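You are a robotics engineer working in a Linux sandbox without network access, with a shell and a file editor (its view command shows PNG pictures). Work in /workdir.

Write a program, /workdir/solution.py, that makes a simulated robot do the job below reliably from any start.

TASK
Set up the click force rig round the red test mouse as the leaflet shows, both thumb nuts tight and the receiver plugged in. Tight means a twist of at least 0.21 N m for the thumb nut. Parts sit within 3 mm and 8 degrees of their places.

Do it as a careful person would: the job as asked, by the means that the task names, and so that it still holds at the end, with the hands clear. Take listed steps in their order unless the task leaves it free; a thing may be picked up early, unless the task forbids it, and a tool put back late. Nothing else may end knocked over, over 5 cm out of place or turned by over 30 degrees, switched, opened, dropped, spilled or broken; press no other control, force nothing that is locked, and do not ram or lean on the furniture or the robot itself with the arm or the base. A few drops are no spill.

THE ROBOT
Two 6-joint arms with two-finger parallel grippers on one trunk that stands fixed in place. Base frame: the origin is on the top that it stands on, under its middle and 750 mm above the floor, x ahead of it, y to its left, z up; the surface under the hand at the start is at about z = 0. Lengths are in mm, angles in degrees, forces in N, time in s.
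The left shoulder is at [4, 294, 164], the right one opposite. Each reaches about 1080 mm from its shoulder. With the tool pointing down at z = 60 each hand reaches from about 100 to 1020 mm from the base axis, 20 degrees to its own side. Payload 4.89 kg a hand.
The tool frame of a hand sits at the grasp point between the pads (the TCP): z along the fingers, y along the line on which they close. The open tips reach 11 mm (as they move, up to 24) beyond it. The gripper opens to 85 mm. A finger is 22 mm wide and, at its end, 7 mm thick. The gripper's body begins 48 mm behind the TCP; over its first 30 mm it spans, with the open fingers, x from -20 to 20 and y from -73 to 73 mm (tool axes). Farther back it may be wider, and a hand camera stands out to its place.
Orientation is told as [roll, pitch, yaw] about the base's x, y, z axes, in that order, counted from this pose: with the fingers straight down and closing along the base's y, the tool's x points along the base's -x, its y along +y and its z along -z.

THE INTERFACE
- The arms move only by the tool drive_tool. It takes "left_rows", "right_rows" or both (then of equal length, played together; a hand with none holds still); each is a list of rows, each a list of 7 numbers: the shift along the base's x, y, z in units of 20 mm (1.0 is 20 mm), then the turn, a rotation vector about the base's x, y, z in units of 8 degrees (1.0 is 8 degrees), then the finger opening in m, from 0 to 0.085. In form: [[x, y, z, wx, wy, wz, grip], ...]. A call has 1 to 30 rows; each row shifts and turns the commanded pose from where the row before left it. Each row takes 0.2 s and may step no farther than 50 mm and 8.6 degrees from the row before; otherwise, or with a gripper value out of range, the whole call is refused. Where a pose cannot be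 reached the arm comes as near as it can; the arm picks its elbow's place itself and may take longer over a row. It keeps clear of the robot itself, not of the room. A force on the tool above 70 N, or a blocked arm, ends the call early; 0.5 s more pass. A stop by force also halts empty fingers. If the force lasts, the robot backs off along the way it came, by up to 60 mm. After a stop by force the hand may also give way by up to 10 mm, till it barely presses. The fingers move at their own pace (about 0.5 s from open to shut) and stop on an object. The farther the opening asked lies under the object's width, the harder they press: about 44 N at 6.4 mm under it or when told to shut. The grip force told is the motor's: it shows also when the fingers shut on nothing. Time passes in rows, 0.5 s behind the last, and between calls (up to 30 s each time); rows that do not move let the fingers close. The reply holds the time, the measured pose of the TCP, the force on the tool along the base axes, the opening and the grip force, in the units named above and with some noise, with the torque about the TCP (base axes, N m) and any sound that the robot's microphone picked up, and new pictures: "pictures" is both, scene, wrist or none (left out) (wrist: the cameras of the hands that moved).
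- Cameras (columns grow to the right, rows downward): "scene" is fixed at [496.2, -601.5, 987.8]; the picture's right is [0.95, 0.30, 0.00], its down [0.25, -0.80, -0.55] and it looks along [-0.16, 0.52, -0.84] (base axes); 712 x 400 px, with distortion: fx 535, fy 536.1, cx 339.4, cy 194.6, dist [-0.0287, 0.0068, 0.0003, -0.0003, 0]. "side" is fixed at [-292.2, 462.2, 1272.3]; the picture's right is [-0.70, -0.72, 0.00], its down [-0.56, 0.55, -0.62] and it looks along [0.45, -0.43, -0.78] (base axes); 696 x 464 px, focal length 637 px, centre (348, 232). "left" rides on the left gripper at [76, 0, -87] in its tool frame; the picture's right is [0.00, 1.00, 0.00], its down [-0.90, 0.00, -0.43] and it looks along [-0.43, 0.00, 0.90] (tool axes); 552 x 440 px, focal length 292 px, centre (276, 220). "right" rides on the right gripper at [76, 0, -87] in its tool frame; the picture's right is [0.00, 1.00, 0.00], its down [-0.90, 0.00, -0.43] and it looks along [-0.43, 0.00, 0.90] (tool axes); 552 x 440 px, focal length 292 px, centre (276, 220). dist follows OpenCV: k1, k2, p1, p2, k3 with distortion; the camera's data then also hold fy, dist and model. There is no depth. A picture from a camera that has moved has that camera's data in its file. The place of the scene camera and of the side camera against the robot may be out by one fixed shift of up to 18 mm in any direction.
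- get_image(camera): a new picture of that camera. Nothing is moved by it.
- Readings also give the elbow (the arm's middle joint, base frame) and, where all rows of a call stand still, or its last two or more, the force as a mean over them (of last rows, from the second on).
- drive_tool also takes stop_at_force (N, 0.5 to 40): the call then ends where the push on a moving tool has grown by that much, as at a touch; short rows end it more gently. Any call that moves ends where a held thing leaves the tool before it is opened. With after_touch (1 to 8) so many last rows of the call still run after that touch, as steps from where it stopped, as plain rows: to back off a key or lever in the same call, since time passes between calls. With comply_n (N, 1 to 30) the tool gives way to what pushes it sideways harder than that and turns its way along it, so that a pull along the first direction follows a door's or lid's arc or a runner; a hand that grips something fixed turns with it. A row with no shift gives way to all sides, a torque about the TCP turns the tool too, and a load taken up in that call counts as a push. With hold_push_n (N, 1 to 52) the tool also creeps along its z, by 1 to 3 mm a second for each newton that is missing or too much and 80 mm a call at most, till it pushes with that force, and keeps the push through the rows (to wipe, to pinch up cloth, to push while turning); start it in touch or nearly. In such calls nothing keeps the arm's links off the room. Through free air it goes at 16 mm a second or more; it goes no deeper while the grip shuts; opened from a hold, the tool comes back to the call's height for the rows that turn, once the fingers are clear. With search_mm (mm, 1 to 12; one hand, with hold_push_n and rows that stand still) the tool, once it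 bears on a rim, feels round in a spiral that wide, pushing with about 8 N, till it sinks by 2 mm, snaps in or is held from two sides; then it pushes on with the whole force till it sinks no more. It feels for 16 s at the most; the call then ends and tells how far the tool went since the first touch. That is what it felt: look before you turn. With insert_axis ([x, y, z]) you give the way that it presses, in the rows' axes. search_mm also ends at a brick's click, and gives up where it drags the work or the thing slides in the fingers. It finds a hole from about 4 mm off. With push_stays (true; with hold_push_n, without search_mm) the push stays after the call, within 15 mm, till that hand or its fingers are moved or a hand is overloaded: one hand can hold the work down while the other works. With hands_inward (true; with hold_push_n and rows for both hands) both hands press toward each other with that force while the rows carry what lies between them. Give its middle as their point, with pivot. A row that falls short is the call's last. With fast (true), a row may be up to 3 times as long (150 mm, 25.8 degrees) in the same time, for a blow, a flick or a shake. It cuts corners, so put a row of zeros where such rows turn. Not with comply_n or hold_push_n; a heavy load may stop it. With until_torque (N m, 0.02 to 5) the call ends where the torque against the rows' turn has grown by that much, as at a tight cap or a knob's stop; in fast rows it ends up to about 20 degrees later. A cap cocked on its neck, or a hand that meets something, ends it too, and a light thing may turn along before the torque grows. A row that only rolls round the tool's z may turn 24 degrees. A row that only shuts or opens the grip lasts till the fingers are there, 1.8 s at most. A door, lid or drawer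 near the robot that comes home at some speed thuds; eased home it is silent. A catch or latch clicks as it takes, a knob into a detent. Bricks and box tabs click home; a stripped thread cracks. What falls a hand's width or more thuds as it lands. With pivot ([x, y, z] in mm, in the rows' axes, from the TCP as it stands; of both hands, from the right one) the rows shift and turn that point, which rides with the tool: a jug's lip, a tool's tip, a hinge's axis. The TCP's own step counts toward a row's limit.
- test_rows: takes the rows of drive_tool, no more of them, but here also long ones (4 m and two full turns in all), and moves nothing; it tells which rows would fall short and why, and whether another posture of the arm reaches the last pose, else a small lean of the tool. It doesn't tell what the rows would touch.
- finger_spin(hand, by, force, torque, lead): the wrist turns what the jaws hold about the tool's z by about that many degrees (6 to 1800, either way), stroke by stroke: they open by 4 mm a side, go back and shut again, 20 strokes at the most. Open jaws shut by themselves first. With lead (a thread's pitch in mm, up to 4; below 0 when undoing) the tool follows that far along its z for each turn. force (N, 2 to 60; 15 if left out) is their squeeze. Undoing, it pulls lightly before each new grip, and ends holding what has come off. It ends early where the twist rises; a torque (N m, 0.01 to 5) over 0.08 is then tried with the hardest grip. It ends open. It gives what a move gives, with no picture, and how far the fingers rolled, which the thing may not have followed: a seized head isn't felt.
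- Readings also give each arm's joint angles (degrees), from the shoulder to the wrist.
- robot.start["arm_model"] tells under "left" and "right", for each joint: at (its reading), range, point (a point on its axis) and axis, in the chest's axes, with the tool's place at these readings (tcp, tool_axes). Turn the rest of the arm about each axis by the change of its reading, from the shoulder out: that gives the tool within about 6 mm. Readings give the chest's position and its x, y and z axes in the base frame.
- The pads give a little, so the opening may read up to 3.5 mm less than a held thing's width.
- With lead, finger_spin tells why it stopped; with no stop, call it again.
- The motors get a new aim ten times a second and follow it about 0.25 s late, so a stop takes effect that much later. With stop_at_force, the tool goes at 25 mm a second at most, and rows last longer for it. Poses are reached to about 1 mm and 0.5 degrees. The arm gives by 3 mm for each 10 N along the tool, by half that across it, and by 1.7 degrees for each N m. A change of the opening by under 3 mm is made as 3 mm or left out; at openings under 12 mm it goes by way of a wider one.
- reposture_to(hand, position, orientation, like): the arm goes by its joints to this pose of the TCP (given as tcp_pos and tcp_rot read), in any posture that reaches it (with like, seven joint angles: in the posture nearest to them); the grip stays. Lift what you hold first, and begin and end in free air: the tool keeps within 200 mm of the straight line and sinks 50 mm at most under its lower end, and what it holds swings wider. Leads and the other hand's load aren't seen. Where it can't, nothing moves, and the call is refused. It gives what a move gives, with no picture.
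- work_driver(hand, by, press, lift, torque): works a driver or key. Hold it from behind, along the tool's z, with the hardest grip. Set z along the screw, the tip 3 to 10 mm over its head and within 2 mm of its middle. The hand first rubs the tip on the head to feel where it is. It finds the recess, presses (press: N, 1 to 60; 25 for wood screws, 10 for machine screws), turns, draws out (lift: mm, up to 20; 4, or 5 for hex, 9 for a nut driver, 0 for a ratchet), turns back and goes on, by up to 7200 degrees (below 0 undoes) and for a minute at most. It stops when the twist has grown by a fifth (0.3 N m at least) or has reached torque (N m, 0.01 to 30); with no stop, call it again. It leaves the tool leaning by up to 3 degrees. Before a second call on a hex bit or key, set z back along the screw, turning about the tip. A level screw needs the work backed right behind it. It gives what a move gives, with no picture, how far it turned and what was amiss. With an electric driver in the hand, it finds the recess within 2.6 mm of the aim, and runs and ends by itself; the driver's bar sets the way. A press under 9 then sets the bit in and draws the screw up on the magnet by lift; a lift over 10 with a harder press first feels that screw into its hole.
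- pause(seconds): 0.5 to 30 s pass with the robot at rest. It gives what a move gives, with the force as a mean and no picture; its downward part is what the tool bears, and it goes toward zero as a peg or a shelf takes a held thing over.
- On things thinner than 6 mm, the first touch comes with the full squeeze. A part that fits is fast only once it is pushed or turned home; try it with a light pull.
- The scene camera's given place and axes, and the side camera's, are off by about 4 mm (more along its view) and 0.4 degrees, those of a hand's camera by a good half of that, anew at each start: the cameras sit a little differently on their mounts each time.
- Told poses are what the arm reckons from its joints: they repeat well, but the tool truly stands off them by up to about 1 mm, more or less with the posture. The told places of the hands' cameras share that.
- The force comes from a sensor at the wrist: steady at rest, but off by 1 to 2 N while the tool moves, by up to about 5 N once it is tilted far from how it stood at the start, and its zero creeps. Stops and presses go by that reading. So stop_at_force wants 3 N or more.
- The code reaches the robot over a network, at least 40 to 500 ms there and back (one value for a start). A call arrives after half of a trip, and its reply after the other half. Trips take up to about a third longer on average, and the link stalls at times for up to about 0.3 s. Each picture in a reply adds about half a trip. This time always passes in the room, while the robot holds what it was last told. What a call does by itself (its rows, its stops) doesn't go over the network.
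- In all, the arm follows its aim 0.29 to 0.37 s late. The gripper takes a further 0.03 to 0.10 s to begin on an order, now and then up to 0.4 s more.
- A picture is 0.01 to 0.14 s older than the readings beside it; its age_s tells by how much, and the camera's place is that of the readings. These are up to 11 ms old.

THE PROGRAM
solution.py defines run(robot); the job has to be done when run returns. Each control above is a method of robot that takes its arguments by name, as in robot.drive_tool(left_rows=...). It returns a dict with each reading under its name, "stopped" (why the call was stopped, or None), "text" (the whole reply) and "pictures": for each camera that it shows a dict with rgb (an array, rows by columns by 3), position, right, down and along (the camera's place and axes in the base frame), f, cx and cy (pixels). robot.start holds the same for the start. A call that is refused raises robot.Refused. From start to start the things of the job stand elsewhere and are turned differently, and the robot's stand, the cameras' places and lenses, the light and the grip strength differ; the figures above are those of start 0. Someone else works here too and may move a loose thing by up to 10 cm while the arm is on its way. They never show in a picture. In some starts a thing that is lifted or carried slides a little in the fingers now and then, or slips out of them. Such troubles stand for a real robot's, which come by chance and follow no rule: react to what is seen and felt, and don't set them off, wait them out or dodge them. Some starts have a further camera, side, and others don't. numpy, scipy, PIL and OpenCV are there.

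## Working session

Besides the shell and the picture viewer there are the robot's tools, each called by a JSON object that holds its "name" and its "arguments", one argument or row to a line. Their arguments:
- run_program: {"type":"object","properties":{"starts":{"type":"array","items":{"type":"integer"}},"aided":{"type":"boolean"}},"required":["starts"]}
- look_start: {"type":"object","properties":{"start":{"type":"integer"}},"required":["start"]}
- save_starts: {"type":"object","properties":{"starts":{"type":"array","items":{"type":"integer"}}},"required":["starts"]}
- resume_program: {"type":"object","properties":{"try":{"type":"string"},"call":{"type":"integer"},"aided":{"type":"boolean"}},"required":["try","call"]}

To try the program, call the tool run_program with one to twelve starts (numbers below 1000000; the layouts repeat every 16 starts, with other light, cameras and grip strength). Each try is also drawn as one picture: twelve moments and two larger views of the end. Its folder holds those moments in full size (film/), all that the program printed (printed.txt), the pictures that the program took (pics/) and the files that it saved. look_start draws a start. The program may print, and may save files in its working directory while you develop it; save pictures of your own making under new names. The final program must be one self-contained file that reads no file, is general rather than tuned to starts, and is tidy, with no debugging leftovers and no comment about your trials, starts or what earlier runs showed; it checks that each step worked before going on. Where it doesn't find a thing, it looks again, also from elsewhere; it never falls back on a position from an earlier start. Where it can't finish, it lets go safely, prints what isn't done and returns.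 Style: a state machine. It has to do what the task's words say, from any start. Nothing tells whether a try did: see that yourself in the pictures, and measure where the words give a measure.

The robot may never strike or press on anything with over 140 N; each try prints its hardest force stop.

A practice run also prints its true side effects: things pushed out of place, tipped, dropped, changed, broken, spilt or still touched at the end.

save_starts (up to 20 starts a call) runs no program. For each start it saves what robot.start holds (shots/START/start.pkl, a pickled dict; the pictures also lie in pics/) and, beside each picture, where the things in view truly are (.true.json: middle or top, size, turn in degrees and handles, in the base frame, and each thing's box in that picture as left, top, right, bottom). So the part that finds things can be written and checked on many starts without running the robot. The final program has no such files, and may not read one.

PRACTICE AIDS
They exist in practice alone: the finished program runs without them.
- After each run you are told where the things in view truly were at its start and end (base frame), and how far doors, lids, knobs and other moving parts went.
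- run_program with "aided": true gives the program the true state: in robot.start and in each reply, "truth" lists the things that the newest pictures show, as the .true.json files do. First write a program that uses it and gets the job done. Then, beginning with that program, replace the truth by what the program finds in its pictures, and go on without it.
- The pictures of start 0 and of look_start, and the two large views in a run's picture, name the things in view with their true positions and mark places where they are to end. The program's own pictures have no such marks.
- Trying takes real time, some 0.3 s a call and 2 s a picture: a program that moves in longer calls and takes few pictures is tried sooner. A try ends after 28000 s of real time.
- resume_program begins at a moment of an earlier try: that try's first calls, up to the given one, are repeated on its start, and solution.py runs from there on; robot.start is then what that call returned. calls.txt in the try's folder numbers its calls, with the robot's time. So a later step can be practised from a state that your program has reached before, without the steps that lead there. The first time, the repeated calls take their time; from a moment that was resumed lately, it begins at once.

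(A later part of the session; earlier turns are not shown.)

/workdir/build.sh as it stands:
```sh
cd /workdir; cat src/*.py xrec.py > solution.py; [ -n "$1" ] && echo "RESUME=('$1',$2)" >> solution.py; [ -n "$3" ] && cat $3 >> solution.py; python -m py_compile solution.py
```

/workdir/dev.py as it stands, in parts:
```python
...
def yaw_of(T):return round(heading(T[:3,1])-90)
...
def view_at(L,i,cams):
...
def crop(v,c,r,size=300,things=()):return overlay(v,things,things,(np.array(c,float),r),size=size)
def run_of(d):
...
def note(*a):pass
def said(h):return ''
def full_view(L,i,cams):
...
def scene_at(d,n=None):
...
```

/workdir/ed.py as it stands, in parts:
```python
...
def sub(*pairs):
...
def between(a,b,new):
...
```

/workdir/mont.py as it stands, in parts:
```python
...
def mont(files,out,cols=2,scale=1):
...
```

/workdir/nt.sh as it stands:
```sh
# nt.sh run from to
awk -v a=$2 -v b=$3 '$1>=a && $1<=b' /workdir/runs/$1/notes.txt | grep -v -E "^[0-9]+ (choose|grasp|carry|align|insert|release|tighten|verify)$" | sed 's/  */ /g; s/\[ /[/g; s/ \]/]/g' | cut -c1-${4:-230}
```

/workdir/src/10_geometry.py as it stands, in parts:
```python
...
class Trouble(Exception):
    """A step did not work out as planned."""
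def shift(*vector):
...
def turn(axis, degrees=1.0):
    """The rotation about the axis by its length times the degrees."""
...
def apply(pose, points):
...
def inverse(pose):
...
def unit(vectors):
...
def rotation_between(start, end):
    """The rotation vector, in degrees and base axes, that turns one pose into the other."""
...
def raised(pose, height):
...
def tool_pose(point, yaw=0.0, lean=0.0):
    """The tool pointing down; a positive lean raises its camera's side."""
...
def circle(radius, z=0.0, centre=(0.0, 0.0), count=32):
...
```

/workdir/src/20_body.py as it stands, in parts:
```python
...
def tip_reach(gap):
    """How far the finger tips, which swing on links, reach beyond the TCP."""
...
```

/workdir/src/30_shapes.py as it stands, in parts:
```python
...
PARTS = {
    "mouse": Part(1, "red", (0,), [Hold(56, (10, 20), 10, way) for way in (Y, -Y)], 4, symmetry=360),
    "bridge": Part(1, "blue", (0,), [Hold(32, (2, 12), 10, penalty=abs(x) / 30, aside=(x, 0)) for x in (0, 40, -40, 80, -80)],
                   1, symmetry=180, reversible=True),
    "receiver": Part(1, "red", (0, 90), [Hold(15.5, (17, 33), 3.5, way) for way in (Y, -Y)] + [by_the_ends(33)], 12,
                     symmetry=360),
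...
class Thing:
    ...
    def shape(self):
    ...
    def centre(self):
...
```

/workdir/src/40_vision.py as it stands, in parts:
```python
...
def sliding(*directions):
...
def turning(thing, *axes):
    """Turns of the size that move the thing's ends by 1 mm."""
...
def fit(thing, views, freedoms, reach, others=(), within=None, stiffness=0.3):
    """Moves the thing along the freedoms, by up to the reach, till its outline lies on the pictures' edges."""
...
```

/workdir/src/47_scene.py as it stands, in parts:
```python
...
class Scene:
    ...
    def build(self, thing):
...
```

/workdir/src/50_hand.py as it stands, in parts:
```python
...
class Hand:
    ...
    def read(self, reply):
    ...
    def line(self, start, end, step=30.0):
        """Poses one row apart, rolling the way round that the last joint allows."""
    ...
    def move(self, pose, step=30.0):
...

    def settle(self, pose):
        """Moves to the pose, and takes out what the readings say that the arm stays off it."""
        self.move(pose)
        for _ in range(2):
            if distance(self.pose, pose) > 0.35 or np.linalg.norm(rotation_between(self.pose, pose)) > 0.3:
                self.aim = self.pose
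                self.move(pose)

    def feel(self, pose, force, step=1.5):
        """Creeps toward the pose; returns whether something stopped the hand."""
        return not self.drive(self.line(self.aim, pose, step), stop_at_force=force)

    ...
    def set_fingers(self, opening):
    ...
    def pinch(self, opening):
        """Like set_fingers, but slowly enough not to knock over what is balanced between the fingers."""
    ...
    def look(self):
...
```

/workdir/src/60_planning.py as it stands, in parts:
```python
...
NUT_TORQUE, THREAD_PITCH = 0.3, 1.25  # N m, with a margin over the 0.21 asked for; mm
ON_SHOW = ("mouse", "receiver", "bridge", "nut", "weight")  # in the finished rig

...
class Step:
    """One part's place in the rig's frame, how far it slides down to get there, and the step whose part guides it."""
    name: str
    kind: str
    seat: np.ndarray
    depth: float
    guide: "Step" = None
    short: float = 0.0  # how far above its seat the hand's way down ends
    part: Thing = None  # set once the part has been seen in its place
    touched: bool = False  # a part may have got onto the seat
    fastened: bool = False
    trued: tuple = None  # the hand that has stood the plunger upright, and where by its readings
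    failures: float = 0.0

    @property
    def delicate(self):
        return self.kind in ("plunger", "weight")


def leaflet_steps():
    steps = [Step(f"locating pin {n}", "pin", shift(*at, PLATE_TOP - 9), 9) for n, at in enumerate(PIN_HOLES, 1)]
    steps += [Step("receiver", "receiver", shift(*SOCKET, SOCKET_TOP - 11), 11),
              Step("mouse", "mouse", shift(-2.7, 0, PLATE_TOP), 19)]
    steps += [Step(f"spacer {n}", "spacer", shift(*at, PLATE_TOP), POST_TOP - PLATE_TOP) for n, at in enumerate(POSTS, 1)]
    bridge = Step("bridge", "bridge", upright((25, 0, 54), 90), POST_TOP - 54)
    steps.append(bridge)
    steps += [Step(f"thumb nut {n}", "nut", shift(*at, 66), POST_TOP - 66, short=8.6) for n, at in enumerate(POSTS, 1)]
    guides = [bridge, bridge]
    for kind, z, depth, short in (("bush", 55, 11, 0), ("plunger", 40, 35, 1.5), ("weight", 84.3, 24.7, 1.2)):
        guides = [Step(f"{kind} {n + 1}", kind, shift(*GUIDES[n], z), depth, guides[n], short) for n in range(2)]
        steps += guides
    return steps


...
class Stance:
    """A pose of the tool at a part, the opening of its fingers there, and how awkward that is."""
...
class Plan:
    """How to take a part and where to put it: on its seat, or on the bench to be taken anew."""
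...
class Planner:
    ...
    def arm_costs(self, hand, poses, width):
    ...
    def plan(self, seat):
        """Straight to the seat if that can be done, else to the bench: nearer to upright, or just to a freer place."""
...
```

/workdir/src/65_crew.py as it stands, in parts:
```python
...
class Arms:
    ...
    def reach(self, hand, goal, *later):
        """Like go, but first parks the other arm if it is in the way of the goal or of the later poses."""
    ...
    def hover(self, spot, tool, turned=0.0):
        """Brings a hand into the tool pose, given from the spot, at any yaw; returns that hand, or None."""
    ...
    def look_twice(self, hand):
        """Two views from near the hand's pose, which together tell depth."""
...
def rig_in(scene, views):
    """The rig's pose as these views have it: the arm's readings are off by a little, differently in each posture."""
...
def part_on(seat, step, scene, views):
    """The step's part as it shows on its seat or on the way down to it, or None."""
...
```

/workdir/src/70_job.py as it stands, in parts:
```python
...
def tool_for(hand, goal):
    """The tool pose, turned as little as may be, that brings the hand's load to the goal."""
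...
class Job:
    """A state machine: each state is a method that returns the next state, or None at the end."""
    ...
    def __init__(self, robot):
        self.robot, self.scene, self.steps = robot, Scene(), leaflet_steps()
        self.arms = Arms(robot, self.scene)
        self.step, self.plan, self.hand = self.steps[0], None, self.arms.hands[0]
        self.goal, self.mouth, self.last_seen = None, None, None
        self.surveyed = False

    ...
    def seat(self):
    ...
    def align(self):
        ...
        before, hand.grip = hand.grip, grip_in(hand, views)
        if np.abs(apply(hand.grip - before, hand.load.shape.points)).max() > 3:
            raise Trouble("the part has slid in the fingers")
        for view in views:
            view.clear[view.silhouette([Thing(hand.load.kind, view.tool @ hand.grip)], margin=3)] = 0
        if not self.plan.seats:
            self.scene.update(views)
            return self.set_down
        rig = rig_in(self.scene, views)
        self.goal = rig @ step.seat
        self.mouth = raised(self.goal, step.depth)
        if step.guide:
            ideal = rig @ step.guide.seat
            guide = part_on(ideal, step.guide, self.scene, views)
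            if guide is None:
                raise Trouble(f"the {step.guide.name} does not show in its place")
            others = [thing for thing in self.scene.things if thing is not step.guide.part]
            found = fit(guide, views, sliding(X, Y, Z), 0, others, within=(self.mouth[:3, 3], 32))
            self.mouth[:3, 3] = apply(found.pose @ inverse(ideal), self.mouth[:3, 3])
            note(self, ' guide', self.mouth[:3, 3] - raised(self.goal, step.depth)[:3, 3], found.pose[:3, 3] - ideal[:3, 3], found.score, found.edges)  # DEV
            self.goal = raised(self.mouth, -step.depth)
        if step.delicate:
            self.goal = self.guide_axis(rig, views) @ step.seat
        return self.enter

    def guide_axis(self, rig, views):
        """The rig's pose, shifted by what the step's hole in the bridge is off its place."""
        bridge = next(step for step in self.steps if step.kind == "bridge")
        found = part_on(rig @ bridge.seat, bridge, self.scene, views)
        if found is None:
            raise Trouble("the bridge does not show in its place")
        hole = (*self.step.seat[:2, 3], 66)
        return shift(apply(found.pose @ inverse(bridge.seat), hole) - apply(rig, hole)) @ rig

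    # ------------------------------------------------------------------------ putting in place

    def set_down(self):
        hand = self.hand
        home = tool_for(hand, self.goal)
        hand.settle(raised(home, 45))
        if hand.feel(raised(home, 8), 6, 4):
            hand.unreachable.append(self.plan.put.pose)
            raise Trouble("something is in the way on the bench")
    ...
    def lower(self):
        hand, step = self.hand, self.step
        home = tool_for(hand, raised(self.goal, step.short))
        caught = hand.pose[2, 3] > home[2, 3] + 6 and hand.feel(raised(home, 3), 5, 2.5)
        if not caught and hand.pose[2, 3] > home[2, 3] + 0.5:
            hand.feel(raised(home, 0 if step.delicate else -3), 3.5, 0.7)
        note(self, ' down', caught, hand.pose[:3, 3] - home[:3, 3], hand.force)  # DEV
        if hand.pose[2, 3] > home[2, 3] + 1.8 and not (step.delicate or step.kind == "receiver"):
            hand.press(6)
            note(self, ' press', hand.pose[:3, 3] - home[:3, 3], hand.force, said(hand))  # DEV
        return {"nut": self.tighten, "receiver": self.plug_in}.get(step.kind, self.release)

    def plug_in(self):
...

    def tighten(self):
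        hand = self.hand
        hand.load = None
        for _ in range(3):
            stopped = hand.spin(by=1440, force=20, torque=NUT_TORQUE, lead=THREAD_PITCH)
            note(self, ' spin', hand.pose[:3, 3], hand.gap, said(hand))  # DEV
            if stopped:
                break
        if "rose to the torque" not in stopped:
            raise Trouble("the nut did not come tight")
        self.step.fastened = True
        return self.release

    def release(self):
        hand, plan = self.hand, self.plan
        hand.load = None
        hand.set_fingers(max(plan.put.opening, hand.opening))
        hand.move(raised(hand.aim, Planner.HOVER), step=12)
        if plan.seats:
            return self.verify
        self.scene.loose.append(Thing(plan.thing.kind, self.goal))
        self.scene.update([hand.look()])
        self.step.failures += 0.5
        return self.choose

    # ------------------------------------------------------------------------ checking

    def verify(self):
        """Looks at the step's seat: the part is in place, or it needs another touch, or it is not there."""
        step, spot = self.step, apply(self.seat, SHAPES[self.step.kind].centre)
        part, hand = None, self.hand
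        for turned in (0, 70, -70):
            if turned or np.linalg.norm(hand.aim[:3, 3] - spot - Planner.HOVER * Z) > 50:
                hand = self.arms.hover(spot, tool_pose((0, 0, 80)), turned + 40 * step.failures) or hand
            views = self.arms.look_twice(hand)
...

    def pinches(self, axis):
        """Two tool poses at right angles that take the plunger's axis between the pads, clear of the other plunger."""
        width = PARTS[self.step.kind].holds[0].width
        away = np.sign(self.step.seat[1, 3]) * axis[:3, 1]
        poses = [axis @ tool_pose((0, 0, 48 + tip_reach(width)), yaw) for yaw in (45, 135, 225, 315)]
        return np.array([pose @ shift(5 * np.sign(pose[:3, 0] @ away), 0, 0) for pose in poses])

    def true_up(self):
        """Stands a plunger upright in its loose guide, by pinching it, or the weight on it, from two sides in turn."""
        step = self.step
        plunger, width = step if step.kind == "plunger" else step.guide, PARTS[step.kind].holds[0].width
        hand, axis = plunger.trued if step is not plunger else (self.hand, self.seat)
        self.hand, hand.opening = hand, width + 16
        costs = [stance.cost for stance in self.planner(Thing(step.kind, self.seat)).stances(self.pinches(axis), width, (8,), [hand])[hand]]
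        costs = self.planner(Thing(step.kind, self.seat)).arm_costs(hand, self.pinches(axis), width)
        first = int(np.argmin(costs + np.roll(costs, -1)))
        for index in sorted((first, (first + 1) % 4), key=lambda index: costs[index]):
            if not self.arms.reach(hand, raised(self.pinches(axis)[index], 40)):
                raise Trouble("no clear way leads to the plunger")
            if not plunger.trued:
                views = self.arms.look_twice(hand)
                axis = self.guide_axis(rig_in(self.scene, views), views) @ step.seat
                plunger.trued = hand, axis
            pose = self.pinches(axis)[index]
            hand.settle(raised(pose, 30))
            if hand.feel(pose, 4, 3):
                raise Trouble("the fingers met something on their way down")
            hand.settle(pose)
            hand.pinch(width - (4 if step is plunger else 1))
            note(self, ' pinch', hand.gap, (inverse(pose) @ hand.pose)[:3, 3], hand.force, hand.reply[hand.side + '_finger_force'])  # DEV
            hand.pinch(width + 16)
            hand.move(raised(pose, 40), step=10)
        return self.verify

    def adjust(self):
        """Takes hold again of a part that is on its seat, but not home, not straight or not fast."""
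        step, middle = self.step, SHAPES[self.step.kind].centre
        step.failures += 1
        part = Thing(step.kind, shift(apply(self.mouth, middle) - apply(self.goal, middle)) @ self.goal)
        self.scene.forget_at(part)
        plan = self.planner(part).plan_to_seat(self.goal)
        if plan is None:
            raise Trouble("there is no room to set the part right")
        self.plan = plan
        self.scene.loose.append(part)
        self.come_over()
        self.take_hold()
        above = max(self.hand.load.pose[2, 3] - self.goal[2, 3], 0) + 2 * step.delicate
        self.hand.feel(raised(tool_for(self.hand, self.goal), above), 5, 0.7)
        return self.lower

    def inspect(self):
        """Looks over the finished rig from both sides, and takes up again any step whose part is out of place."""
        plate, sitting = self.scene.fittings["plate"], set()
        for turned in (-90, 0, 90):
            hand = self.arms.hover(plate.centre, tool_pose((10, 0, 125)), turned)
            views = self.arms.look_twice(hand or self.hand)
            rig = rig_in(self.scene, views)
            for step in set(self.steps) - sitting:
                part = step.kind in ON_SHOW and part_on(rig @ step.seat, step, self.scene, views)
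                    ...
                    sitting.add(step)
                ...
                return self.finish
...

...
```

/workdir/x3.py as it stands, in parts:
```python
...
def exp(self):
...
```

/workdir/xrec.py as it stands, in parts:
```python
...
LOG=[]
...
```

```bash
cd /workdir; export OMP_NUM_THREADS=1; cat mont.py; cat > t2.py <<'E'
exec(open('dev.py').read())
L,C=run_of('013_start8');sc=scene_at('013_start8');P=sc.fittings['plate'].pose
ims=[]
for i in (522,524,549,551,554,556,569,589):
    if L[i][0]=='get_image':ims.append(crop(view_at(L,i,C),apply(P,(25,0,72)),48,340))
mont(ims,4)
print(L[549][2]['truth'][:3]);print([t for t in L[549][2]['truth'] if 'weight' in t['name'] or 'plunger' in t['name'] or 'bridge' in t['name']])
E
python t2.py
```

```text
import sys,cv2,numpy as np
def mont(files,out,cols=2,scale=1):
    ims=[cv2.imread(f) if isinstance(f,str) else f for f in files]
    ims=[cv2.resize(i,None,fx=scale,fy=scale,interpolation=cv2.INTER_CUBIC) if scale!=1 else i for i in ims]
    h=max(i.shape[0] for i in ims);w=max(i.shape[1] for i in ims)
    rows=(len(ims)+cols-1)//cols
    M=np.zeros((rows*h,cols*w,3),np.uint8)
    for k,i in enumerate(ims):
        M[k//cols*h:k//cols*h+i.shape[0],k%cols*w:k%cols*w+i.shape[1]]=i
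    cv2.imwrite(out,M)
if __name__=='__main__':
    mont(sys.argv[4:],sys.argv[1],int(sys.argv[2]),float(sys.argv[3]))Traceback (most recent call last):
  File "/workdir/t2.py", line 6, in <module>
    mont(ims,4)
    ~~~~^^^^^^^
  File "/workdir/mont.py", line 10, in mont
    cv2.imwrite(out,M)
    ~~~~~~~~~~~^^^^^^^
cv2.error: OpenCV(4.12.0) :-1: error: (-5:Bad argument) in function 'imwrite'
> Overload resolution failed:
>  - Expected 'filename' to be a str or path-like object
>  - Expected 'filename' to be a str or path-like object
```

```bash
cd /workdir; export OMP_NUM_THREADS=1; sed -i "s/mont(ims,4)/mont(ims,'o.png',4)/" t2.py; python t2.py
```

```text
[{'name': 'locating pin', 'centre': [312.0, 92.0, 19.0], 'size': [12.0, 12.0, 28.0], 'yaw': 22.0, 'tilt': 0, 'foot_top_z': [5.0, 33.0]}, {'name': 'locating pin', 'centre': [312.0, 148.0, 19.0], 'size': [12.0, 12.0, 28.0], 'yaw': 56.0, 'tilt': 0, 'foot_top_z': [5.0, 33.0]}, {'name': 'locating pin', 'centre': [402.0, 147.0, 19.0], 'size': [12.0, 12.0, 28.0], 'yaw': 5.0, 'tilt': 0, 'foot_top_z': [5.0, 33.0]}]
[{'name': 'guide bridge', 'centre': [385.0, 120.0, 60.0], 'size': [190.0, 32.0, 12.0], 'yaw': 90.0, 'tilt': 0, 'foot_top_z': [54.0, 66.0]}, {'name': 'plunger', 'centre': [385.0, 107.0, 74.0], 'size': [18.0, 18.0, 69.0], 'yaw': 159.0, 'tilt': 3, 'foot_top_z': [39.0, 110.0]}, {'name': 'ring weight', 'centre': [383.0, 132.0, 93.0], 'size': [22.0, 22.0, 18.0], 'yaw': -114.0, 'tilt': 5, 'foot_top_z': [83.0, 102.0]}, {'name': 'plunger', 'centre': [384.0, 133.0, 74.0], 'size': [18.0, 18.0, 69.0], 'yaw': 95.0, 'tilt': 4, 'foot_top_z': [39.0, 110.0]}, {'name': 'ring weight', 'centre': [347.0, -69.0, 9.0], 'size': [22.0, 22.0, 18.0], 'yaw': -16.0, 'tilt': 0, 'foot_top_z': [0.0, 18.0]}]
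```

View /workdir/o.png

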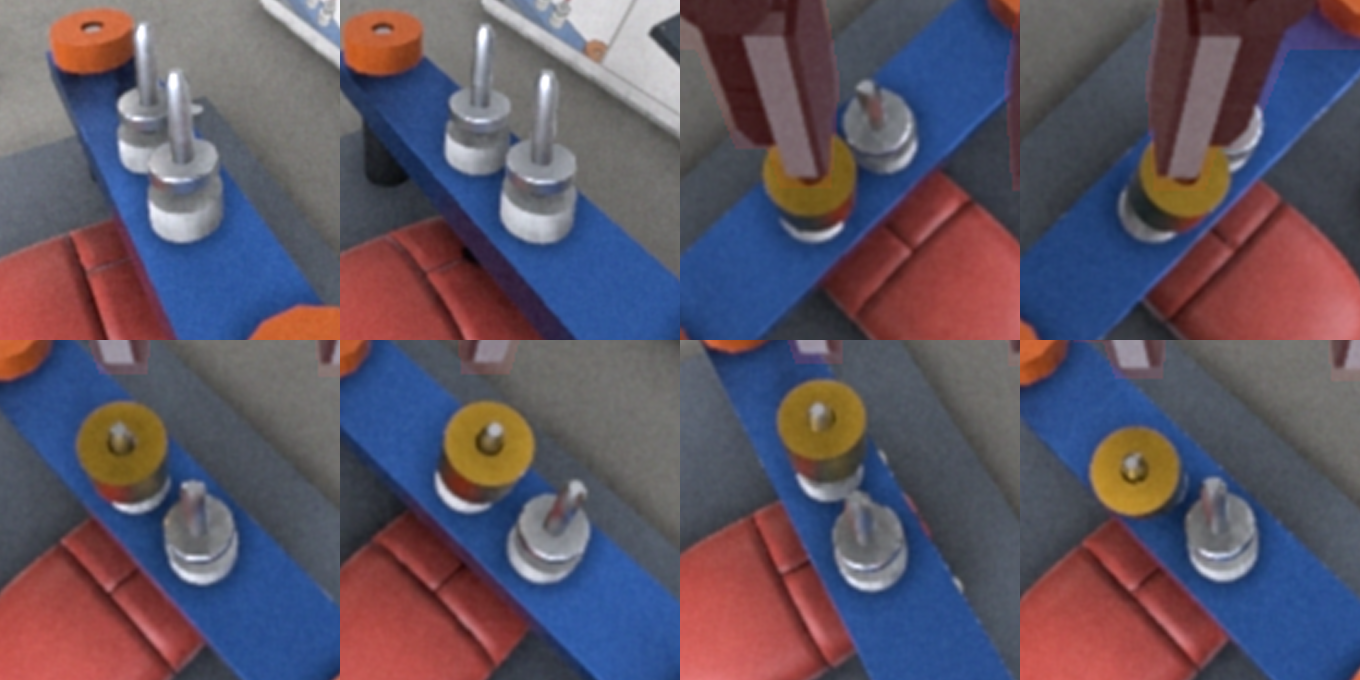

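```bash
cd /workdir; export OMP_NUM_THREADS=1; cat > t2.py <<'E'
exec(open('dev.py').read())
def sm(d,a,b):
    L,C=run_of(d);prev=None
    for i in range(a,b):
        n,kw,e=L[i]
        if n!='drive_tool':continue
        s='left' if 'left_rows' in kw else 'right';r=np.array(kw[s+'_rows']);p=np.array(e[s+'_tcp_pos']);q=np.array([x[2] for x in L[:i] if 'left_tcp_pos' in x[2]][-1][s+'_tcp_pos'])
        print(i,s[0],len(r),'cmd',(r[:,:3].sum(0)*20).round(1),'err',(p-q-r[:,:3].sum(0)*20).round(1),e[s+'_tcp_rot'],e[s+'_force'],e[s+'_finger_gap'],kw.get('stop_at_force',''))
sm('014_start4',1,28);sm('014_start4',56,72)
E
python t2.py; sh nt.sh 014_start4 0 80 150 | head -50
```

```text
1 l 14 cmd [ 29.2  31.9 -18.5] err [-0.1  0.3  0.8] [0.1, 0.1, -45.0] [-0.9, 1.1, 0.0] 22.1 
2 l 1 cmd [-19.8 -19.7  -0. ] err [ 0.6  0.1 -0.2] [0.2, 0.1, -44.9] [-0.6, 0.5, 0.1] 22.1 
4 l 2 cmd [39.7 39.5  0. ] err [-0.7 -0.1  0.2] [0.0, 0.1, -45.0] [-1.0, 0.9, 0.0] 22.1 
6 l 2 cmd [-19.4 -20.2 -11.7] err [ 0.3  0.3 -1. ] [0.1, 0.1, -44.9] [-0.2, 1.4, -0.4] 22.1 
7 l 1 cmd [-0.2 -0.7  0.2] err [ 0.2 -0.3  0.8] [0.1, 0.1, -44.9] [-0.2, 1.2, -0.3] 22.1 
8 l 1 cmd [-0.2  0.3 -0.8] err [ 0.1 -0.4 -0.4] [-0.3, -0.3, -45.4] [-0.5, 1.3, -0.1] 22.1 
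9 l 11 cmd [  0.   0. -30.] err [0.4 0.6 0.6] [-0.3, -0.3, -45.4] [-0.6, 1.2, -0.4] 22.1 4
10 l 1 cmd [0. 0. 0.] err [-0.1  0.1 -0.1] [-0.3, -0.3, -45.4] [-0.6, 1.0, -0.2] 22.1 
11 l 1 cmd [-0.4 -0.3 -0.1] err [-0.8  0.1 -0.1] [0.1, 0.1, -45.5] [-0.5, 0.6, -0.3] 22.1 
12 l 1 cmd [ 0.8 -0.1  0.1] err [ 0.4  0.2 -0.2] [0.1, 0.1, -44.9] [0.0, 0.7, 0.0] 22.1 
13 l 7 cmd [0. 0. 0.] err [ 0.   0.  -0.2] [0.1, 0.1, -44.9] [-0.1, 0.8, -0.2] 6.0 
14 l 7 cmd [0. 0. 0.] err [ 0.   0.  -0.1] [0.1, 0.1, -44.9] [0.1, 1.2, 0.2] 22.3 
15 l 5 cmd [ 0.  0. 40.] err [-0.1 -0.3  0.6] [0.1, 0.1, -44.9] [-0.2, 0.9, -1.3] 22.3 
16 l 11 cmd [ 7.1 -0.   0. ] err [ 0.   0.3 -0.2] [0.1, -0.1, 45.3] [-1.2, 0.8, -0.4] 22.3 
17 l 1 cmd [  0.   0. -10.] err [-0.8 -0.3  0.2] [0.1, -0.1, 45.3] [-0.4, 0.4, 0.1] 22.1 
18 l 1 cmd [ 0.5  0.1 -0.1] err [ 0.1  0.2 -0.4] [-0.3, 0.3, 44.8] [-0.8, 0.8, 0.1] 22.1 
19 l 1 cmd [-0.1 -0.2  0.4] err [ 0.4 -0.   0.7] [0.0, -0.1, 44.8] [-0.8, 1.0, -0.2] 22.1 
20 l 11 cmd [  0.   0. -30.] err [ 0.  -0.7 -0.1] [0.1, -0.1, 44.8] [-0.7, 1.2, -0.3] 22.1 4
21 l 1 cmd [0. 0. 0.] err [0.  0.  0.1] [0.1, -0.1, 44.8] [-0.5, 1.4, -0.4] 22.1 
22 l 1 cmd [-0.4  0.7 -0.7] err [ 0.4  0.3 -0.1] [0.1, -0.1, 44.8] [-1.0, 1.4, -0.4] 22.1 
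23 l 1 cmd [-0.4 -0.3  0.1] err [-0.6  0.5 -0.1] [0.1, -0.1, 44.8] [-1.0, 1.5, -0.3] 22.1 
24 l 7 cmd [0. 0. 0.] err [-0.1  0.   0. ] [0.1, -0.1, 44.8] [-0.5, 1.4, -0.2] 6.0 
25 l 7 cmd [0. 0. 0.] err [0. 0. 0.] [0.1, -0.1, 44.8] [-0.9, 1.6, -0.1] 22.1 
26 l 5 cmd [ 0.  0. 40.] err [-0.2  0.   0.4] [0.1, -0.1, 44.8] [-0.8, 1.0, -0.8] 22.1 
27 l 1 cmd [ 19.7 -19.9  -0. ] err [ 0.4 -0.2  0.3] [0.2, -0.1, 44.8] [-1.1, 1.0, 0.0] 22.1 
56 l 4 cmd [ 0.  0. 40.] err [ 0.1 -0.2  0.2] [-0.3, 0.1, -45.4] [-0.9, 1.0, -0.4] 22.1 
57 l 1 cmd [-19.9 -19.7  -0. ] err [0.2 0.3 0.2] [-0.3, 0.1, -45.4] [-0.7, 0.2, -0.1] 21.6 
59 l 2 cmd [39.7 39.5  0. ] err [-0.1 -0.7  0.2] [-0.4, 0.1, -45.4] [-0.5, 0.4, -0.6] 21.6 
61 r 6 cmd [110.5 125.5  60.7] err [ 0.2 -0.2 -0.5] [-0.4, 0.1, -25.0] [-0.3, -0.6, 0.4] 29.7 
62 l 12 cmd [ -52.9 -323.5  -64.9] err [-0.2 -0.   0.2] [-0.1, 0.4, -44.9] [-0.7, 0.6, 0.0] 36.1 
64 l 1 cmd [  0.5   0.4 -12. ] err [ 0.7 -0.4  0.4] [-0.2, 0.3, -44.9] [-0.3, 0.4, 0.0] 35.6 
65 l 1 cmd [ 0.1  0.7 -0.7] err [-0.3  0.3 -0.8] [0.2, 0.0, -45.4] [-0.7, 0.7, -0.1] 35.6 
66 l 1 cmd [ 0.3 -0.3  0.8] err [-0.3  0.1  0.4] [-0.1, -0.4, -44.9] [-0.5, 1.0, -0.3] 36.1 
67 l 12 cmd [  0.   0. -46.] err [-0.2 -0.2  0.6] [-0.1, -0.4, -44.9] [-1.0, 0.4, 0.5] 35.6 8
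68 l 2 cmd [0. 0. 0.] err [0.  0.  0.2] [-0.1, -0.4, -44.9] [-0.8, -0.2, 0.7] 21.6 
70 l 5 cmd [ 0.  0. 58.] err [ 0.8  0.  -0.8] [-0.2, 0.3, -44.9] [-0.9, 0.7, -0.3] 21.6 
71 l 16 cmd [ 28.2 336.3  69. ] err [ 0.6 -0.2 -0.5] [0.0, 0.1, -59.8] [-0.7, 0.6, -0.6] 21.6 
0 exp
5 rig [0.19 0.1 0.27] -0.0 0.56 521
5 on bridge [0.38 -0.55 -1.94] 0.58 0.73
13 pinch 6.0 [-0.17 0.39 0.42] [-0.06 0.82 -0.22] 39.4
24 pinch 6.0 [0.14 0.82 0.12] [-0.81 1.5 -0.14] 39.6
30 rig [0.21 0.2 0.2] -0.03 0.35 411
30 on plunger [-0.05 -0. 0.05] 0.72 0.8
30 on bridge [0.22 -0.85 -1.91] 0.91 0.79
35 rig [0.34 0.1 0.13] -0.04 0.48 557
35 on bridge [0.62 -0.45 -2.61] 0.73 0.69
43 pinch 6.0 [-0.13 0.22 -0.59] [-0.86 0.49 -0.31] 38.9
54 pinch 6.0 [0.7 -0.47 0.41] [-0.41 0.45 0.19] 39.0
60 rig [0.54 -0.01 0.14] -0.13 0.58 473
60 on plunger [0.11 -1.31 0.16] 2.65 0.8
60 on bridge [-0.29 -0.31 -1.14] 0.86 0.78
60 weight 1 approach
60 plan left [356.45 -402.19 9.] [356.45 -402.19 27.] [0. 0. 27.] True 0.88 36.0
63 seen [0.47 0.36 0.] 0.81 0.0
68 shut 21.6 22 [-0.52 -0.07 1.2] [-0.86 0.29 0.8] 32.8
69 grip [-0.44 -0. 1.24] 0.89 69
75 held still [0.89 0.77 0.71 0.67] [0. -0. -0.] -0.0
75 rig [0.07 0.2 0.21] 0.05 0.55 503
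75 on plunger [-0.05 0.78 0.11] 0.84 0.79
75 guide [0.18 0.36 0.15] [-0.29 1.25 0.16] 0.79 102
75 on bridge [-0.65 -0.86 0.54] 0.66 0.77
75 enter
80 in False [-0.12 -0.59 -6.01] [-0.7 0.2 0.]
80 lower
```

```bash
cd /workdir; export OMP_NUM_THREADS=1; cat > t2.py <<'E'
exec(open('dev.py').read())
for d in ('014_start4','013_start8','011_start12'):
    L,C=run_of(d);P=[];R=[];K=[]
    for n,kw,e in L:
        if n=='drive_tool' and not e['stopped'] and 'hold_push_n' not in kw:
            s='left' if 'left_rows' in kw else 'right';P.append(e[s+'_tcp_pos']);R.append(e[s+'_tcp_rot']);K.append(np.abs(np.array(kw[s+'_rows'])[-1,:6]).max())
    P=np.array(P);R=np.array(R);K=np.array(K)
    per=np.arange(.3,2.5,.0005)
    for nm,A in (('pos',P),('rot',R)):
        for k in range(3):
            a=np.abs(np.exp(2j*np.pi*A[K<.3,k][:,None]/per).mean(0));print(d,nm,k,per[a.argmax()].round(4),a.max().round(2),end=' | ')
        print()
L,C=run_of('014_start4')
for i in range(6,26):print(i,L[i][2]['left_tcp_pos'],L[i][2]['left_tcp_rot'],L[i][2]['left_joint angles'])
E
python t2.py
```

```text
014_start4 pos 0 2.4995 0.49 | 014_start4 pos 1 2.4075 0.52 | 014_start4 pos 2 2.291 0.45 | 
014_start4 rot 0 2.4995 0.9 | 014_start4 rot 1 2.4995 0.86 | 014_start4 rot 2 2.4995 0.92 | 
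013_start8 pos 0 0.6425 0.23 | 013_start8 pos 1 1.1645 0.23 | 013_start8 pos 2 0.971 0.17 | 
013_start8 rot 0 2.3995 0.81 | 013_start8 rot 1 2.4995 0.78 | 013_start8 rot 2 2.4995 0.72 | 
011_start12 pos 0 0.301 1.0 | 011_start12 pos 1 0.3045 1.0 | 011_start12 pos 2 0.3 1.0 | 
011_start12 rot 0 0.3015 1.0 | 011_start12 rot 1 0.3 1.0 | 011_start12 rot 2 0.3015 1.0 | 
6 [382.2, -61.8, 140.4] [0.1, 0.1, -44.9] [42.9, 16.5, 0.0, 102.2, 118.6, 90.1, -2.0]
7 [382.2, -62.8, 141.4] [0.1, 0.1, -44.9] [43.0, 16.6, 0.0, 102.0, 118.5, 90.1, -2.0]
8 [382.1, -62.9, 140.2] [-0.3, -0.3, -45.4] [42.8, 16.5, 0.0, 102.5, 119.2, 89.7, -2.6]
9 [382.5, -62.3, 110.8] [-0.3, -0.3, -45.4] [42.8, 18.5, 0.0, 104.7, 123.5, 89.7, -2.7]
10 [382.4, -62.2, 110.7] [-0.3, -0.3, -45.4] [42.8, 18.5, 0.0, 104.7, 123.5, 89.7, -2.7]
11 [381.2, -62.4, 110.5] [0.1, 0.1, -45.5] [43.0, 18.7, 0.0, 104.4, 123.0, 90.1, -2.4]
12 [382.4, -62.3, 110.4] [0.1, 0.1, -44.9] [42.9, 18.7, 0.0, 104.3, 122.9, 90.1, -2.0]
13 [382.4, -62.3, 110.2] [0.1, 0.1, -44.9] [42.9, 18.7, 0.0, 104.3, 123.0, 90.1, -2.0]
14 [382.4, -62.3, 110.1] [0.1, 0.1, -44.9] [42.9, 18.7, 0.0, 104.4, 123.0, 90.1, -2.0]
15 [382.3, -62.6, 150.7] [0.1, 0.1, -44.9] [43.0, 16.0, 0.0, 101.3, 117.2, 90.1, -2.0]
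16 [389.4, -62.3, 150.5] [0.1, -0.1, 45.3] [42.4, 16.4, 0.0, 100.8, 117.1, 90.1, 87.8]
17 [388.6, -62.6, 140.7] [0.1, -0.1, 45.3] [42.5, 17.0, 0.0, 101.6, 118.5, 90.1, 87.8]
18 [389.2, -62.3, 140.2] [-0.3, 0.3, 44.8] [42.3, 16.9, 0.0, 101.9, 119.1, 89.7, 87.1]
19 [389.5, -62.5, 141.3] [0.0, -0.1, 44.8] [42.4, 17.0, 0.0, 101.5, 118.4, 90.1, 87.2]
20 [389.5, -63.2, 111.2] [0.1, -0.1, 44.8] [42.5, 19.2, 0.0, 103.5, 122.6, 90.1, 87.3]
21 [389.5, -63.2, 111.3] [0.1, -0.1, 44.8] [42.5, 19.2, 0.0, 103.5, 122.6, 90.1, 87.3]
22 [389.5, -62.2, 110.5] [0.1, -0.1, 44.8] [42.4, 19.2, 0.0, 103.7, 122.8, 90.1, 87.2]
23 [388.5, -62.0, 110.5] [0.1, -0.1, 44.8] [42.5, 19.1, 0.0, 103.8, 122.9, 90.1, 87.3]
24 [388.4, -62.0, 110.5] [0.1, -0.1, 44.8] [42.5, 19.1, 0.0, 103.8, 122.9, 90.1, 87.3]
25 [388.4, -62.0, 110.5] [0.1, -0.1, 44.8] [42.5, 19.1, 0.0, 103.8, 122.9, 90.1, 87.3]
```

```bash
cd /workdir; export OMP_NUM_THREADS=1; cat > t2.py <<'E'
exec(open('dev.py').read())
for d in ('014_start4','013_start8'):
  L,C=run_of(d)
  for side in ('left','right'):
    P=[];D=[];last=np.array(L[0][2][side+'_tcp_pos']);cmd=last.copy();E=[]
    for n,kw,e in L:
        if side+'_tcp_pos' not in e:continue
        p=np.array(e[side+'_tcp_pos'])
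        if n=='drive_tool' and side+'_rows' in kw:cmd=cmd+np.array(kw[side+'_rows'])[:,:3].sum(0)*20
        if 'commanded pose is now' in e['text'] or n=='finger_spin' or 'hold_push_n' in kw:cmd=p.copy()
        elif n=='drive_tool' and side+'_rows' in kw and not e['stopped']:
            P.append(p);D.append(p-last);E.append(np.r_[cmd,p-cmd])
        last=p
    P=np.array(P);D=np.array(D);E=np.array(E);per=np.arange(.45,1.6,.0002)
    print(d,side,len(P),'err mean',E[:,3:].mean(0),'sd',E[:,3:].std(0))
    for nm,A in (('pos',P),('dif',D)):
        for k in range(3):
            B=A[np.abs(D[:,k])>.5,k];a=np.abs(np.exp(2j*np.pi*B[:,None]/per).mean(0));print('  ',nm,k,per[a.argmax()].round(4),a.max().round(2),end=' | ')
        print()
    if d[:3]=='014' and side=='left':print(E[3:26].round(1))
E
python t2.py
```

```text
014_start4 left 196 err mean [ 0.38 -0.38 48.89] sd [ 0.47  0.65 69.9 ]
   pos 0 1.2072 0.3 |    pos 1 1.0574 0.3 |    pos 2 0.9384 0.21 | 
   dif 0 0.5586 0.38 |    dif 1 1.5968 0.45 |    dif 2 1.406 0.29 | 
[[382.  -62.5 140.6   0.2   0.7  -0.2]
 [381.8 -63.1 140.8   0.4   0.3   0.6]
 [381.6 -62.8 140.1   0.5  -0.1   0.1]
 [381.6 -62.8 110.1   0.9   0.5   0.7]
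 [381.6 -62.8 110.1   0.8   0.6   0.6]
 [381.2 -63.  110.   -0.    0.6   0.5]
 [382.  -63.1 110.1   0.4   0.8   0.3]
 [382.  -63.1 110.1   0.4   0.8   0.1]
 [382.  -63.1 110.1   0.4   0.8   0. ]
 [382.  -63.1 150.1   0.3   0.5   0.6]
 [389.1 -63.1 150.1   0.3   0.8   0.4]
 [389.1 -63.1 140.1  -0.5   0.5   0.6]
 [389.6 -63.  140.   -0.4   0.7   0.2]
 [389.4 -63.2 140.4   0.1   0.7   0.9]
 [389.4 -63.2 110.4   0.1  -0.    0.8]
 [389.4 -63.2 110.4   0.1  -0.    0.9]
 [389.  -62.5 109.8   0.5   0.3   0.7]
 [388.6 -62.7 109.9  -0.1   0.7   0.6]
 [388.6 -62.7 109.9  -0.2   0.7   0.6]
 [388.6 -62.7 109.9  -0.2   0.7   0.6]
 [388.6 -62.7 149.9  -0.4   0.7   1. ]
 [408.3 -82.6 149.9  -0.    0.5   1.3]
 [368.9 -42.9 149.9   0.1   0.5   0.4]]
014_start4 right 2 err mean [-0.   -0.08 -0.15] sd [0.32 0.06 0.35]
   pos 0 0.8824 1.0 |    pos 1 0.5032 1.0 |    pos 2 0.4744 1.0 | 
   dif 0 0.47 1.0 |    dif 1 0.558 1.0 |    dif 2 1.09 1.0 | 
013_start8 left 478 err mean [-1.37 -0.84  3.23] sd [2.22 1.45 5.46]
   pos 0 0.6498 0.15 |    pos 1 0.4818 0.19 |    pos 2 1.0192 0.19 | 
   dif 0 1.5912 0.2 |    dif 1 0.6122 0.2 |    dif 2 1.555 0.21 | 
013_start8 right 156 err mean [-0.88  0.09  4.12] sd [1.12 1.24 4.34]
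   pos 0 0.4798 0.29 |    pos 1 1.4686 0.34 |    pos 2 0.925 0.24 | 
   dif 0 1.3854 0.35 |    dif 1 0.6294 0.28 |    dif 2 0.5878 0.26 | 
```

```bash
cd /workdir; export OMP_NUM_THREADS=1; cat > t2.py <<'E'
exec(open('dev.py').read())
A=[]
for d in sorted(glob.glob('runs/01[0-4]_*/log.pkl')):
  L=pickle.load(open(d,'rb'))
  for side in ('left','right'):
    last=L[0][2];pk=None
    for n,kw,e in L:
        if side+'_tcp_pos' not in e:continue
        if n=='drive_tool' and side+'_rows' in kw and len(kw)==1 and not e['stopped']:
            r=np.array(kw[side+'_rows'])
            if len(r)==1 and 0<np.abs(r[0,:3]).max()<.1:A.append(np.r_[r[0,:3]*20,np.subtract(e[side+'_tcp_pos'],last[side+'_tcp_pos']),r[0,3:6]*8,np.subtract(e[side+'_tcp_rot'],last[side+'_tcp_rot'])])
        last=e
A=np.array(A);print(len(A))
for k in range(3):print('pos',k,np.histogram(np.abs(A[:,3+k]),np.arange(-.05,1.8,.1))[0],np.polyfit(A[:,k],A[:,3+k],1))
for k in range(3):print('rot',k,np.histogram(np.abs(A[:,9+k]),np.arange(-.05,1.2,.1))[0])
im=np.full((400,1200,3),255,np.uint8)
for k in range(3):
    for a in A:cv2.circle(im,(int(200+400*k+a[k]*100),int(200-100*(a[3+k]+np.random.uniform(-.04,.04)))),1,(0,0,0),-1)
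    for y in(100,200,300):cv2.line(im,(400*k,y),(400*k+390,y),(0,0,255))
cv2.imwrite('o.png',im)
E
python t2.py
```

```text
670
pos 0 [ 94 118  84  31  23  10  28  31  31  48  50  43  34  17   3   5   3   3] [1.22 0.02]
pos 1 [113 123  65  37  26  21  13  25  32  38  53  47  20  20  16   3   3   2] [ 1.21 -0.02]
pos 2 [ 76 136  77  50  22  17   8  21  26  45  61  37  40  23   6   4   1   1] [ 1.16 -0.03]
rot 0 [286  69  49  50  68  78  30  34   5   0   0   0]
rot 1 [281  84  44  49  73  94  25  17   2   0   0   0]
rot 2 [357  49  12   8  37 163  24   4   3   3   2   0]
```

```bash
cd /workdir; export OMP_NUM_THREADS=1; cat > t2.py <<'E'
exec(open('dev.py').read())
steps=leaflet_steps();bs=[s for s in steps if s.kind=='bridge'][0]
for d in ('013_start4','013_start8','009_start2','010_start3','010_start0'):
    L,C=run_of(d);S=pickle.load(open(f'runs/{d}/snap.pkl','rb')) if glob.glob(f'runs/{d}/snap.pkl') else None
    if not S:continue
    ns=[int(l.split()[0]) for l in open(f'runs/{d}/notes.txt') if ' rig ' in l];tb=None;out=[]
    for n in ns:
        k=max(x for x in S if x<n);nd=sum(S[k]['done'])
        if not 11<=nd<=15 or len(out)>9:continue
        sc=scene_at(d,k);vs=[full_view(L,i,C) for i in [i for i in range(n+1) if L[i][0]=='get_image'][-2:]]
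        rig=rig_in(sc,vs);b=Thing('bridge',rig@bs.seat);oth=[t for t in sc.things if t.kind!='bridge']
        f=fit(b,vs,sliding(X,Y)+turning(b,Z),2,oth);o=inverse(rig)@f.pose@inverse(bs.seat)
        out.append('%d%s%d %s'%(nd,vs[0].side[0],yaw_of(vs[0].tool),(apply(o,(25,0,66))-(25,0,66))[:2].round(1)))
        for t in vs[0].d.get('truth',[]):
            if 'bridge' in t['name']:tb=np.array(t['centre'])-np.round(rig[:3,3]/10)*10,t['yaw']
    print(d,tb,' | '.join(out))
E
python t2.py
```

```text
013_start4 (array([25.,  0., 60.]), 90.0) 11l-45 [-0.7 -0.6] | 11l-45 [-1.1 -0.8] | 12l-90 [-0.6 -0.2] | 12l-90 [-0.5 -0.6] | 13l-45 [-0.5 -0.6] | 13l-45 [-0.5 -0.5] | 14l60 [-0.6 -0.7] | 14l60 [-0.1 -0.2] | 15r60 [-0.7 -0.3] | 15r60 [-0.6 -0.3]
013_start8 (array([25.,  0., 60.]), 90.0) 11r45 [-0.9 -0.6] | 11r45 [-0.6 -0.5] | 12r75 [-0.1  0.3] | 12r75 [-0.4  0.3] | 13l15 [0.9 0. ] | 13l15 [ 1.3 -0.2] | 14l60 [-0.3 -0.3] | 14l60 [-0.  -0.3] | 15l-45 [-0.1  0.1] | 15l-46 [-0.1  0.1]
009_start2 (array([25.,  0., 60.]), 90.0) 11l-75 [-0.4 -0.2] | 11l-75 [-0.5 -0.1] | 12r-240 [-0.7 -0.3] | 12r-270 [-0.6 -0.2] | 13l-157 [ 0.2 -0.4] | 13l-30 [ 0.1 -0.3] | 14r-30 [-0.  0.] | 14r-270 [-0.1 -0. ] | 15r15 [ 0.1 -0. ] | 15r60 [0.4 0.2]
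010_start3 (array([25.,  1., 60.]), -90.0) 11l-45 [-0.3  0.3] | 11l-45 [-0.3  0. ] | 11r60 [-0.4  0.6] | 11r60 [-0.5  0.7] | 11r60 [-0.4  0.6] | 11r60 [-0.4  0.6] | 11r60 [-0.5  0.6] | 11r60 [-0.5  0.6] | 11r60 [-0.4  0.6] | 11r60 [-0.4  0.5]
010_start0 None 
```

```bash
cd /workdir; export OMP_NUM_THREADS=1; cat > e1.py <<'E'
from ed import *
between('    def settle(self, pose):','    def feel(','''    def settle(self, pose):
        """Moves to the pose, and takes out what the arm stays off it; it moves by whole mm and half degrees only."""
        self.move(pose)
        for _ in range(2):
            short, askew = (pose - self.pose)[:3, 3], rotation_between(self.pose, pose)
            short, askew = np.round(short) * (np.abs(short) > 0.6), np.round(2 * askew) / 2 * (np.abs(askew) > 0.35)
            if short.any() or askew.any():
                self.aim = shift(pose[:3, 3] - short) @ turn(-askew) @ shift(-pose[:3, 3]) @ pose
                self.move(pose)

''')
sub('''        if step.delicate:
            self.goal = self.guide_axis(rig, views) @ step.seat
''','''        if step.delicate:
            self.goal = rig @ step.leaning(WEIGHT_REST * (step.kind == "weight"))
''')
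between('    def guide_axis(','    # ------------------------------------------------------------------------ putting in place','')
sub('''    trued: tuple = None  # the hand that has stood the plunger upright, and where by its readings
''','','''        return self.kind in ("plunger", "weight")
''','''        return self.kind in ("plunger", "weight")

    def leaning(self, by):
        """The seat over the bridge's hole, with the part leaning by that many mm down the slope of the mouse's button."""
        downhill = unit(np.array([1, 0.25 * np.sign(self.seat[1, 3]), 0]))
        return shift(by * downhill - BRIDGE_PLAY * X) @ self.seat @ turn(np.cross(Z, downhill), by)
''','''ON_SHOW = (''','''BRIDGE_PLAY = 0.8  # on its posts, to each side
WEIGHT_PUSH, WEIGHT_REST = 2.6, 1.5  # how far a weight is made to lean, and how far it is left leaning
ON_SHOW = (''','''        return {"nut": self.tighten, "receiver": self.plug_in}.get(step.kind, self.release)
''','''        return {"receiver": self.plug_in, "bridge": self.set_back, "nut": self.tighten,
                "weight": self.balance}.get(step.kind, self.release)
''','''    def tighten(self):
''','''    def set_back(self):
        """Draws the bridge back against its posts, which makes up for the forward lean of the weights."""
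        hand = self.hand
        hand.feel(shift(-2.5 * self.rig[:3, 0]) @ hand.aim, 4, 0.5)
        note(self, ' back', hand.pose[:3, 3] - tool_for(hand, self.goal)[:3, 3], hand.force, said(hand))  # DEV
        return self.release

    def tighten(self):
''','''    def release(self):
''','''    def balance(self):
        """A weighted plunger is top-heavy, and slides off the sloping button unless it leans a little downhill."""
        hand, step = self.hand, self.step
        for lean in (WEIGHT_PUSH, WEIGHT_REST):
            hand.settle(tool_for(hand, raised(self.rig @ step.leaning(lean), step.short)))
            note(self, ' lean', hand.load.centre - apply(self.rig @ step.seat, (0, 0, 9)), hand.force)  # DEV
        return self.release

    def release(self):
''','''        if plan.seats:
            return self.verify
''','''        if plan.seats:
            return self.true_up if self.step.kind == "plunger" else self.verify
''','''        rig = rig_in(self.scene, views)
        self.goal = rig @ step.seat
''','''        rig = self.rig = rig_in(self.scene, views)
        self.goal = rig @ step.seat
''','''        self.goal, self.mouth, self.last_seen = None, None, None
''','''        self.rig, self.goal, self.mouth, self.last_seen = None, None, None, None
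''','("weight", 84.3, 24.7, 1.2)','("weight", 84, 25, 1.0)')
between('    def pinches(self, axis):','    def adjust(self):','')
sub('''    # ------------------------------------------------------------------------ checking
''','''    def true_up(self):
        """Stands the plunger upright in the middle of its loose guide, by pinching it from two sides in turn."""
        step, hand, width = self.step, self.hand, PARTS["plunger"].holds[0].width
        pinches = [step.leaning(0) @ tool_pose((0, 0, 48 + tip_reach(width)), yaw) for yaw in (45, 135, 225, 315)]
        pinches = np.array([pose @ shift(5 * np.sign(pose[1, 0] * pose[1, 3]), 0, 0) for pose in pinches])
        costs = self.planner(Thing(step.kind, self.seat)).arm_costs(hand, self.rig @ pinches, width)
        first, hand.opening = int(np.argmin(costs + np.roll(costs, -1))), width + 16
        for index in sorted((first, (first + 1) % 4), key=lambda index: costs[index]):
            if not self.arms.reach(hand, raised(self.rig @ pinches[index], 40)):
                raise Trouble("no clear way leads to the plunger")
            pose = rig_in(self.scene, [hand.look()]) @ pinches[index]
            if hand.feel(pose, 4, 3):
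                raise Trouble("the fingers met something on their way down")
            hand.settle(pose)
            hand.pinch(width - 4)
            note(self, ' pinch', hand.gap, (inverse(pose) @ hand.pose)[:3, 3], hand.force)  # DEV
            hand.pinch(width + 16)
            hand.move(raised(pose, 40), step=10)
        return self.verify

    # ------------------------------------------------------------------------ checking
''','''    def inspect(self):
''','''    def right_weight(self):
        """Shuts the fingers slowly where the weight should lean to, which pushes it there, and then squares it sideways."""
        step, hold = self.step, PARTS["weight"].holds[0]
        weight, wanted = Thing("weight", self.mouth), Thing("weight", step.leaning(WEIGHT_PUSH))
        sideways = -np.degrees(weight.pose[1, 2])
        middle = shift(wanted.centre[0], weight.centre[1], wanted.centre[2] + 0.5) @ turn(X, sideways) @ turn(Y, WEIGHT_PUSH)
        tools = np.array([middle @ tool_pose((0, 2 * np.sign(step.seat[1, 3]), tip_reach(hold.width) - 3), yaw) for yaw in (90, -90)])
        planner = self.planner(weight)
        costs = {(hand, index): cost for hand in self.arms.hands
                 for index, cost in enumerate(planner.arm_costs(hand, self.rig @ tools, hold.width))}
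        hand, index = min(costs, key=costs.get)
        self.hand, hand.opening = hand, hold.width + 2 * abs(weight.centre - wanted.centre)[0] + 14
        if not self.arms.reach(hand, raised(self.rig @ tools[index], 45)):
            raise Trouble("no clear way leads to the weight")
        self.rig = rig_in(self.scene, [hand.look()])
        pose = self.rig @ tools[index]
        if hand.feel(pose, 4, 3):
            raise Trouble("the fingers met something on their way down")
        hand.settle(pose)
        hand.pinch(hold.width - 5)
        note(self, ' pinch', hand.side, hand.gap, (hand.pose - pose)[:3, 3], hand.force)  # DEV
        hand.load, hand.grip = weight, inverse(tools[index]) @ middle @ shift(-weight.shape.centre)
        stance = Stance(pose, hold.width + 10, 0)
        self.plan = Plan(hand, weight, hold, hand.grip, stance, stance, True, 0)
        return self.balance

    def inspect(self):
''')
E
python e1.py; cat > x4.py <<'E'
def tr(job):
    P=np.round(job.scene.fittings['plate'].pose[:3,3]/10)*10;T={}
    for e in [x[2] for x in LOG if x[0]=='get_image'][-3:]:
        for t in e['truth']:
            if t['centre'][2]>62 and 'nut' not in t['name']:
                own=(t['centre'][1]-P[1])*job.step.seat[1,3]>0;k=t['name'].split()[-1][0]
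                if own or k=='w':T[k if own else 'W']='%d %d %d/%d'%(*(np.array(t['centre'])-P),t['tilt'])
    return ' '.join(k+':'+T[k] for k in 'bpwW' if k in T)
def meas(job,tag):
    st=job.step;spot=apply(job.seat,(0,0,9));R=[];ps=[]
    for turned in (-80,80):
        h=job.arms.hover(spot,tool_pose((0,0,75)),turned)
        views=job.arms.look_twice(h);rig=job.rig=rig_in(job.scene,views);p=part_on(rig@st.seat,st,job.scene,views)
        if p:ps.append(inverse(rig)@p.pose);R.append(p.centre-apply(rig@st.seat,(0,0,9)))
    job.mouth=np.mean(ps,0)
    print(job.robot.n,st.name[-1],tag,np.mean(R,0).round(1),(R[0]-R[-1])[:2].round(1),np.degrees(job.mouth[:2,2]).round(),tr(job),flush=True)
def chain(job,s):
    while s.__name__!='exp':s=s()
verify0=Job.verify
def exp(self):
    global WEIGHT_PUSH,WEIGHT_REST
    if self.step.kind!='weight':return verify0(self)
    meas(self,'placed');self.step.m=self.mouth;self.step.part=Thing('weight',self.seat);self.scene.build(self.step.part)
    if self.step is not self.steps[-1]:return self.choose
    for pr in [(2.6,1.5),(2.6,.7),(-1.5,-1.5),(2.6,1.5),(-1.5,-1.5),(3.4,2.2),(-1.5,-1.5),(3.4,1.5),(2,2),(2.6,1.5)]:
        for st in self.steps[-2:]:
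            self.step=st;self.mouth=st.m;WEIGHT_PUSH,WEIGHT_REST=pr
            try:chain(self,self.right_weight)
            except Trouble as t:print(t);self.hand.set_fingers(50);self.hand.move(raised(self.hand.aim,50))
            meas(self,pr);st.m=self.mouth
    return self.finish
Job.verify=exp
E
sh build.sh 013_start4 268 x4.py; python -c "
import pickle;print(sorted(pickle.load(open('runs/013_start4/snap.pkl','rb'))))"
```

```text
[42, 54, 78, 104, 130, 156, 185, 212, 240, 268, 295, 323, 351, 377, 401, 428, 441, 463, 490, 503, 642, 654]
```

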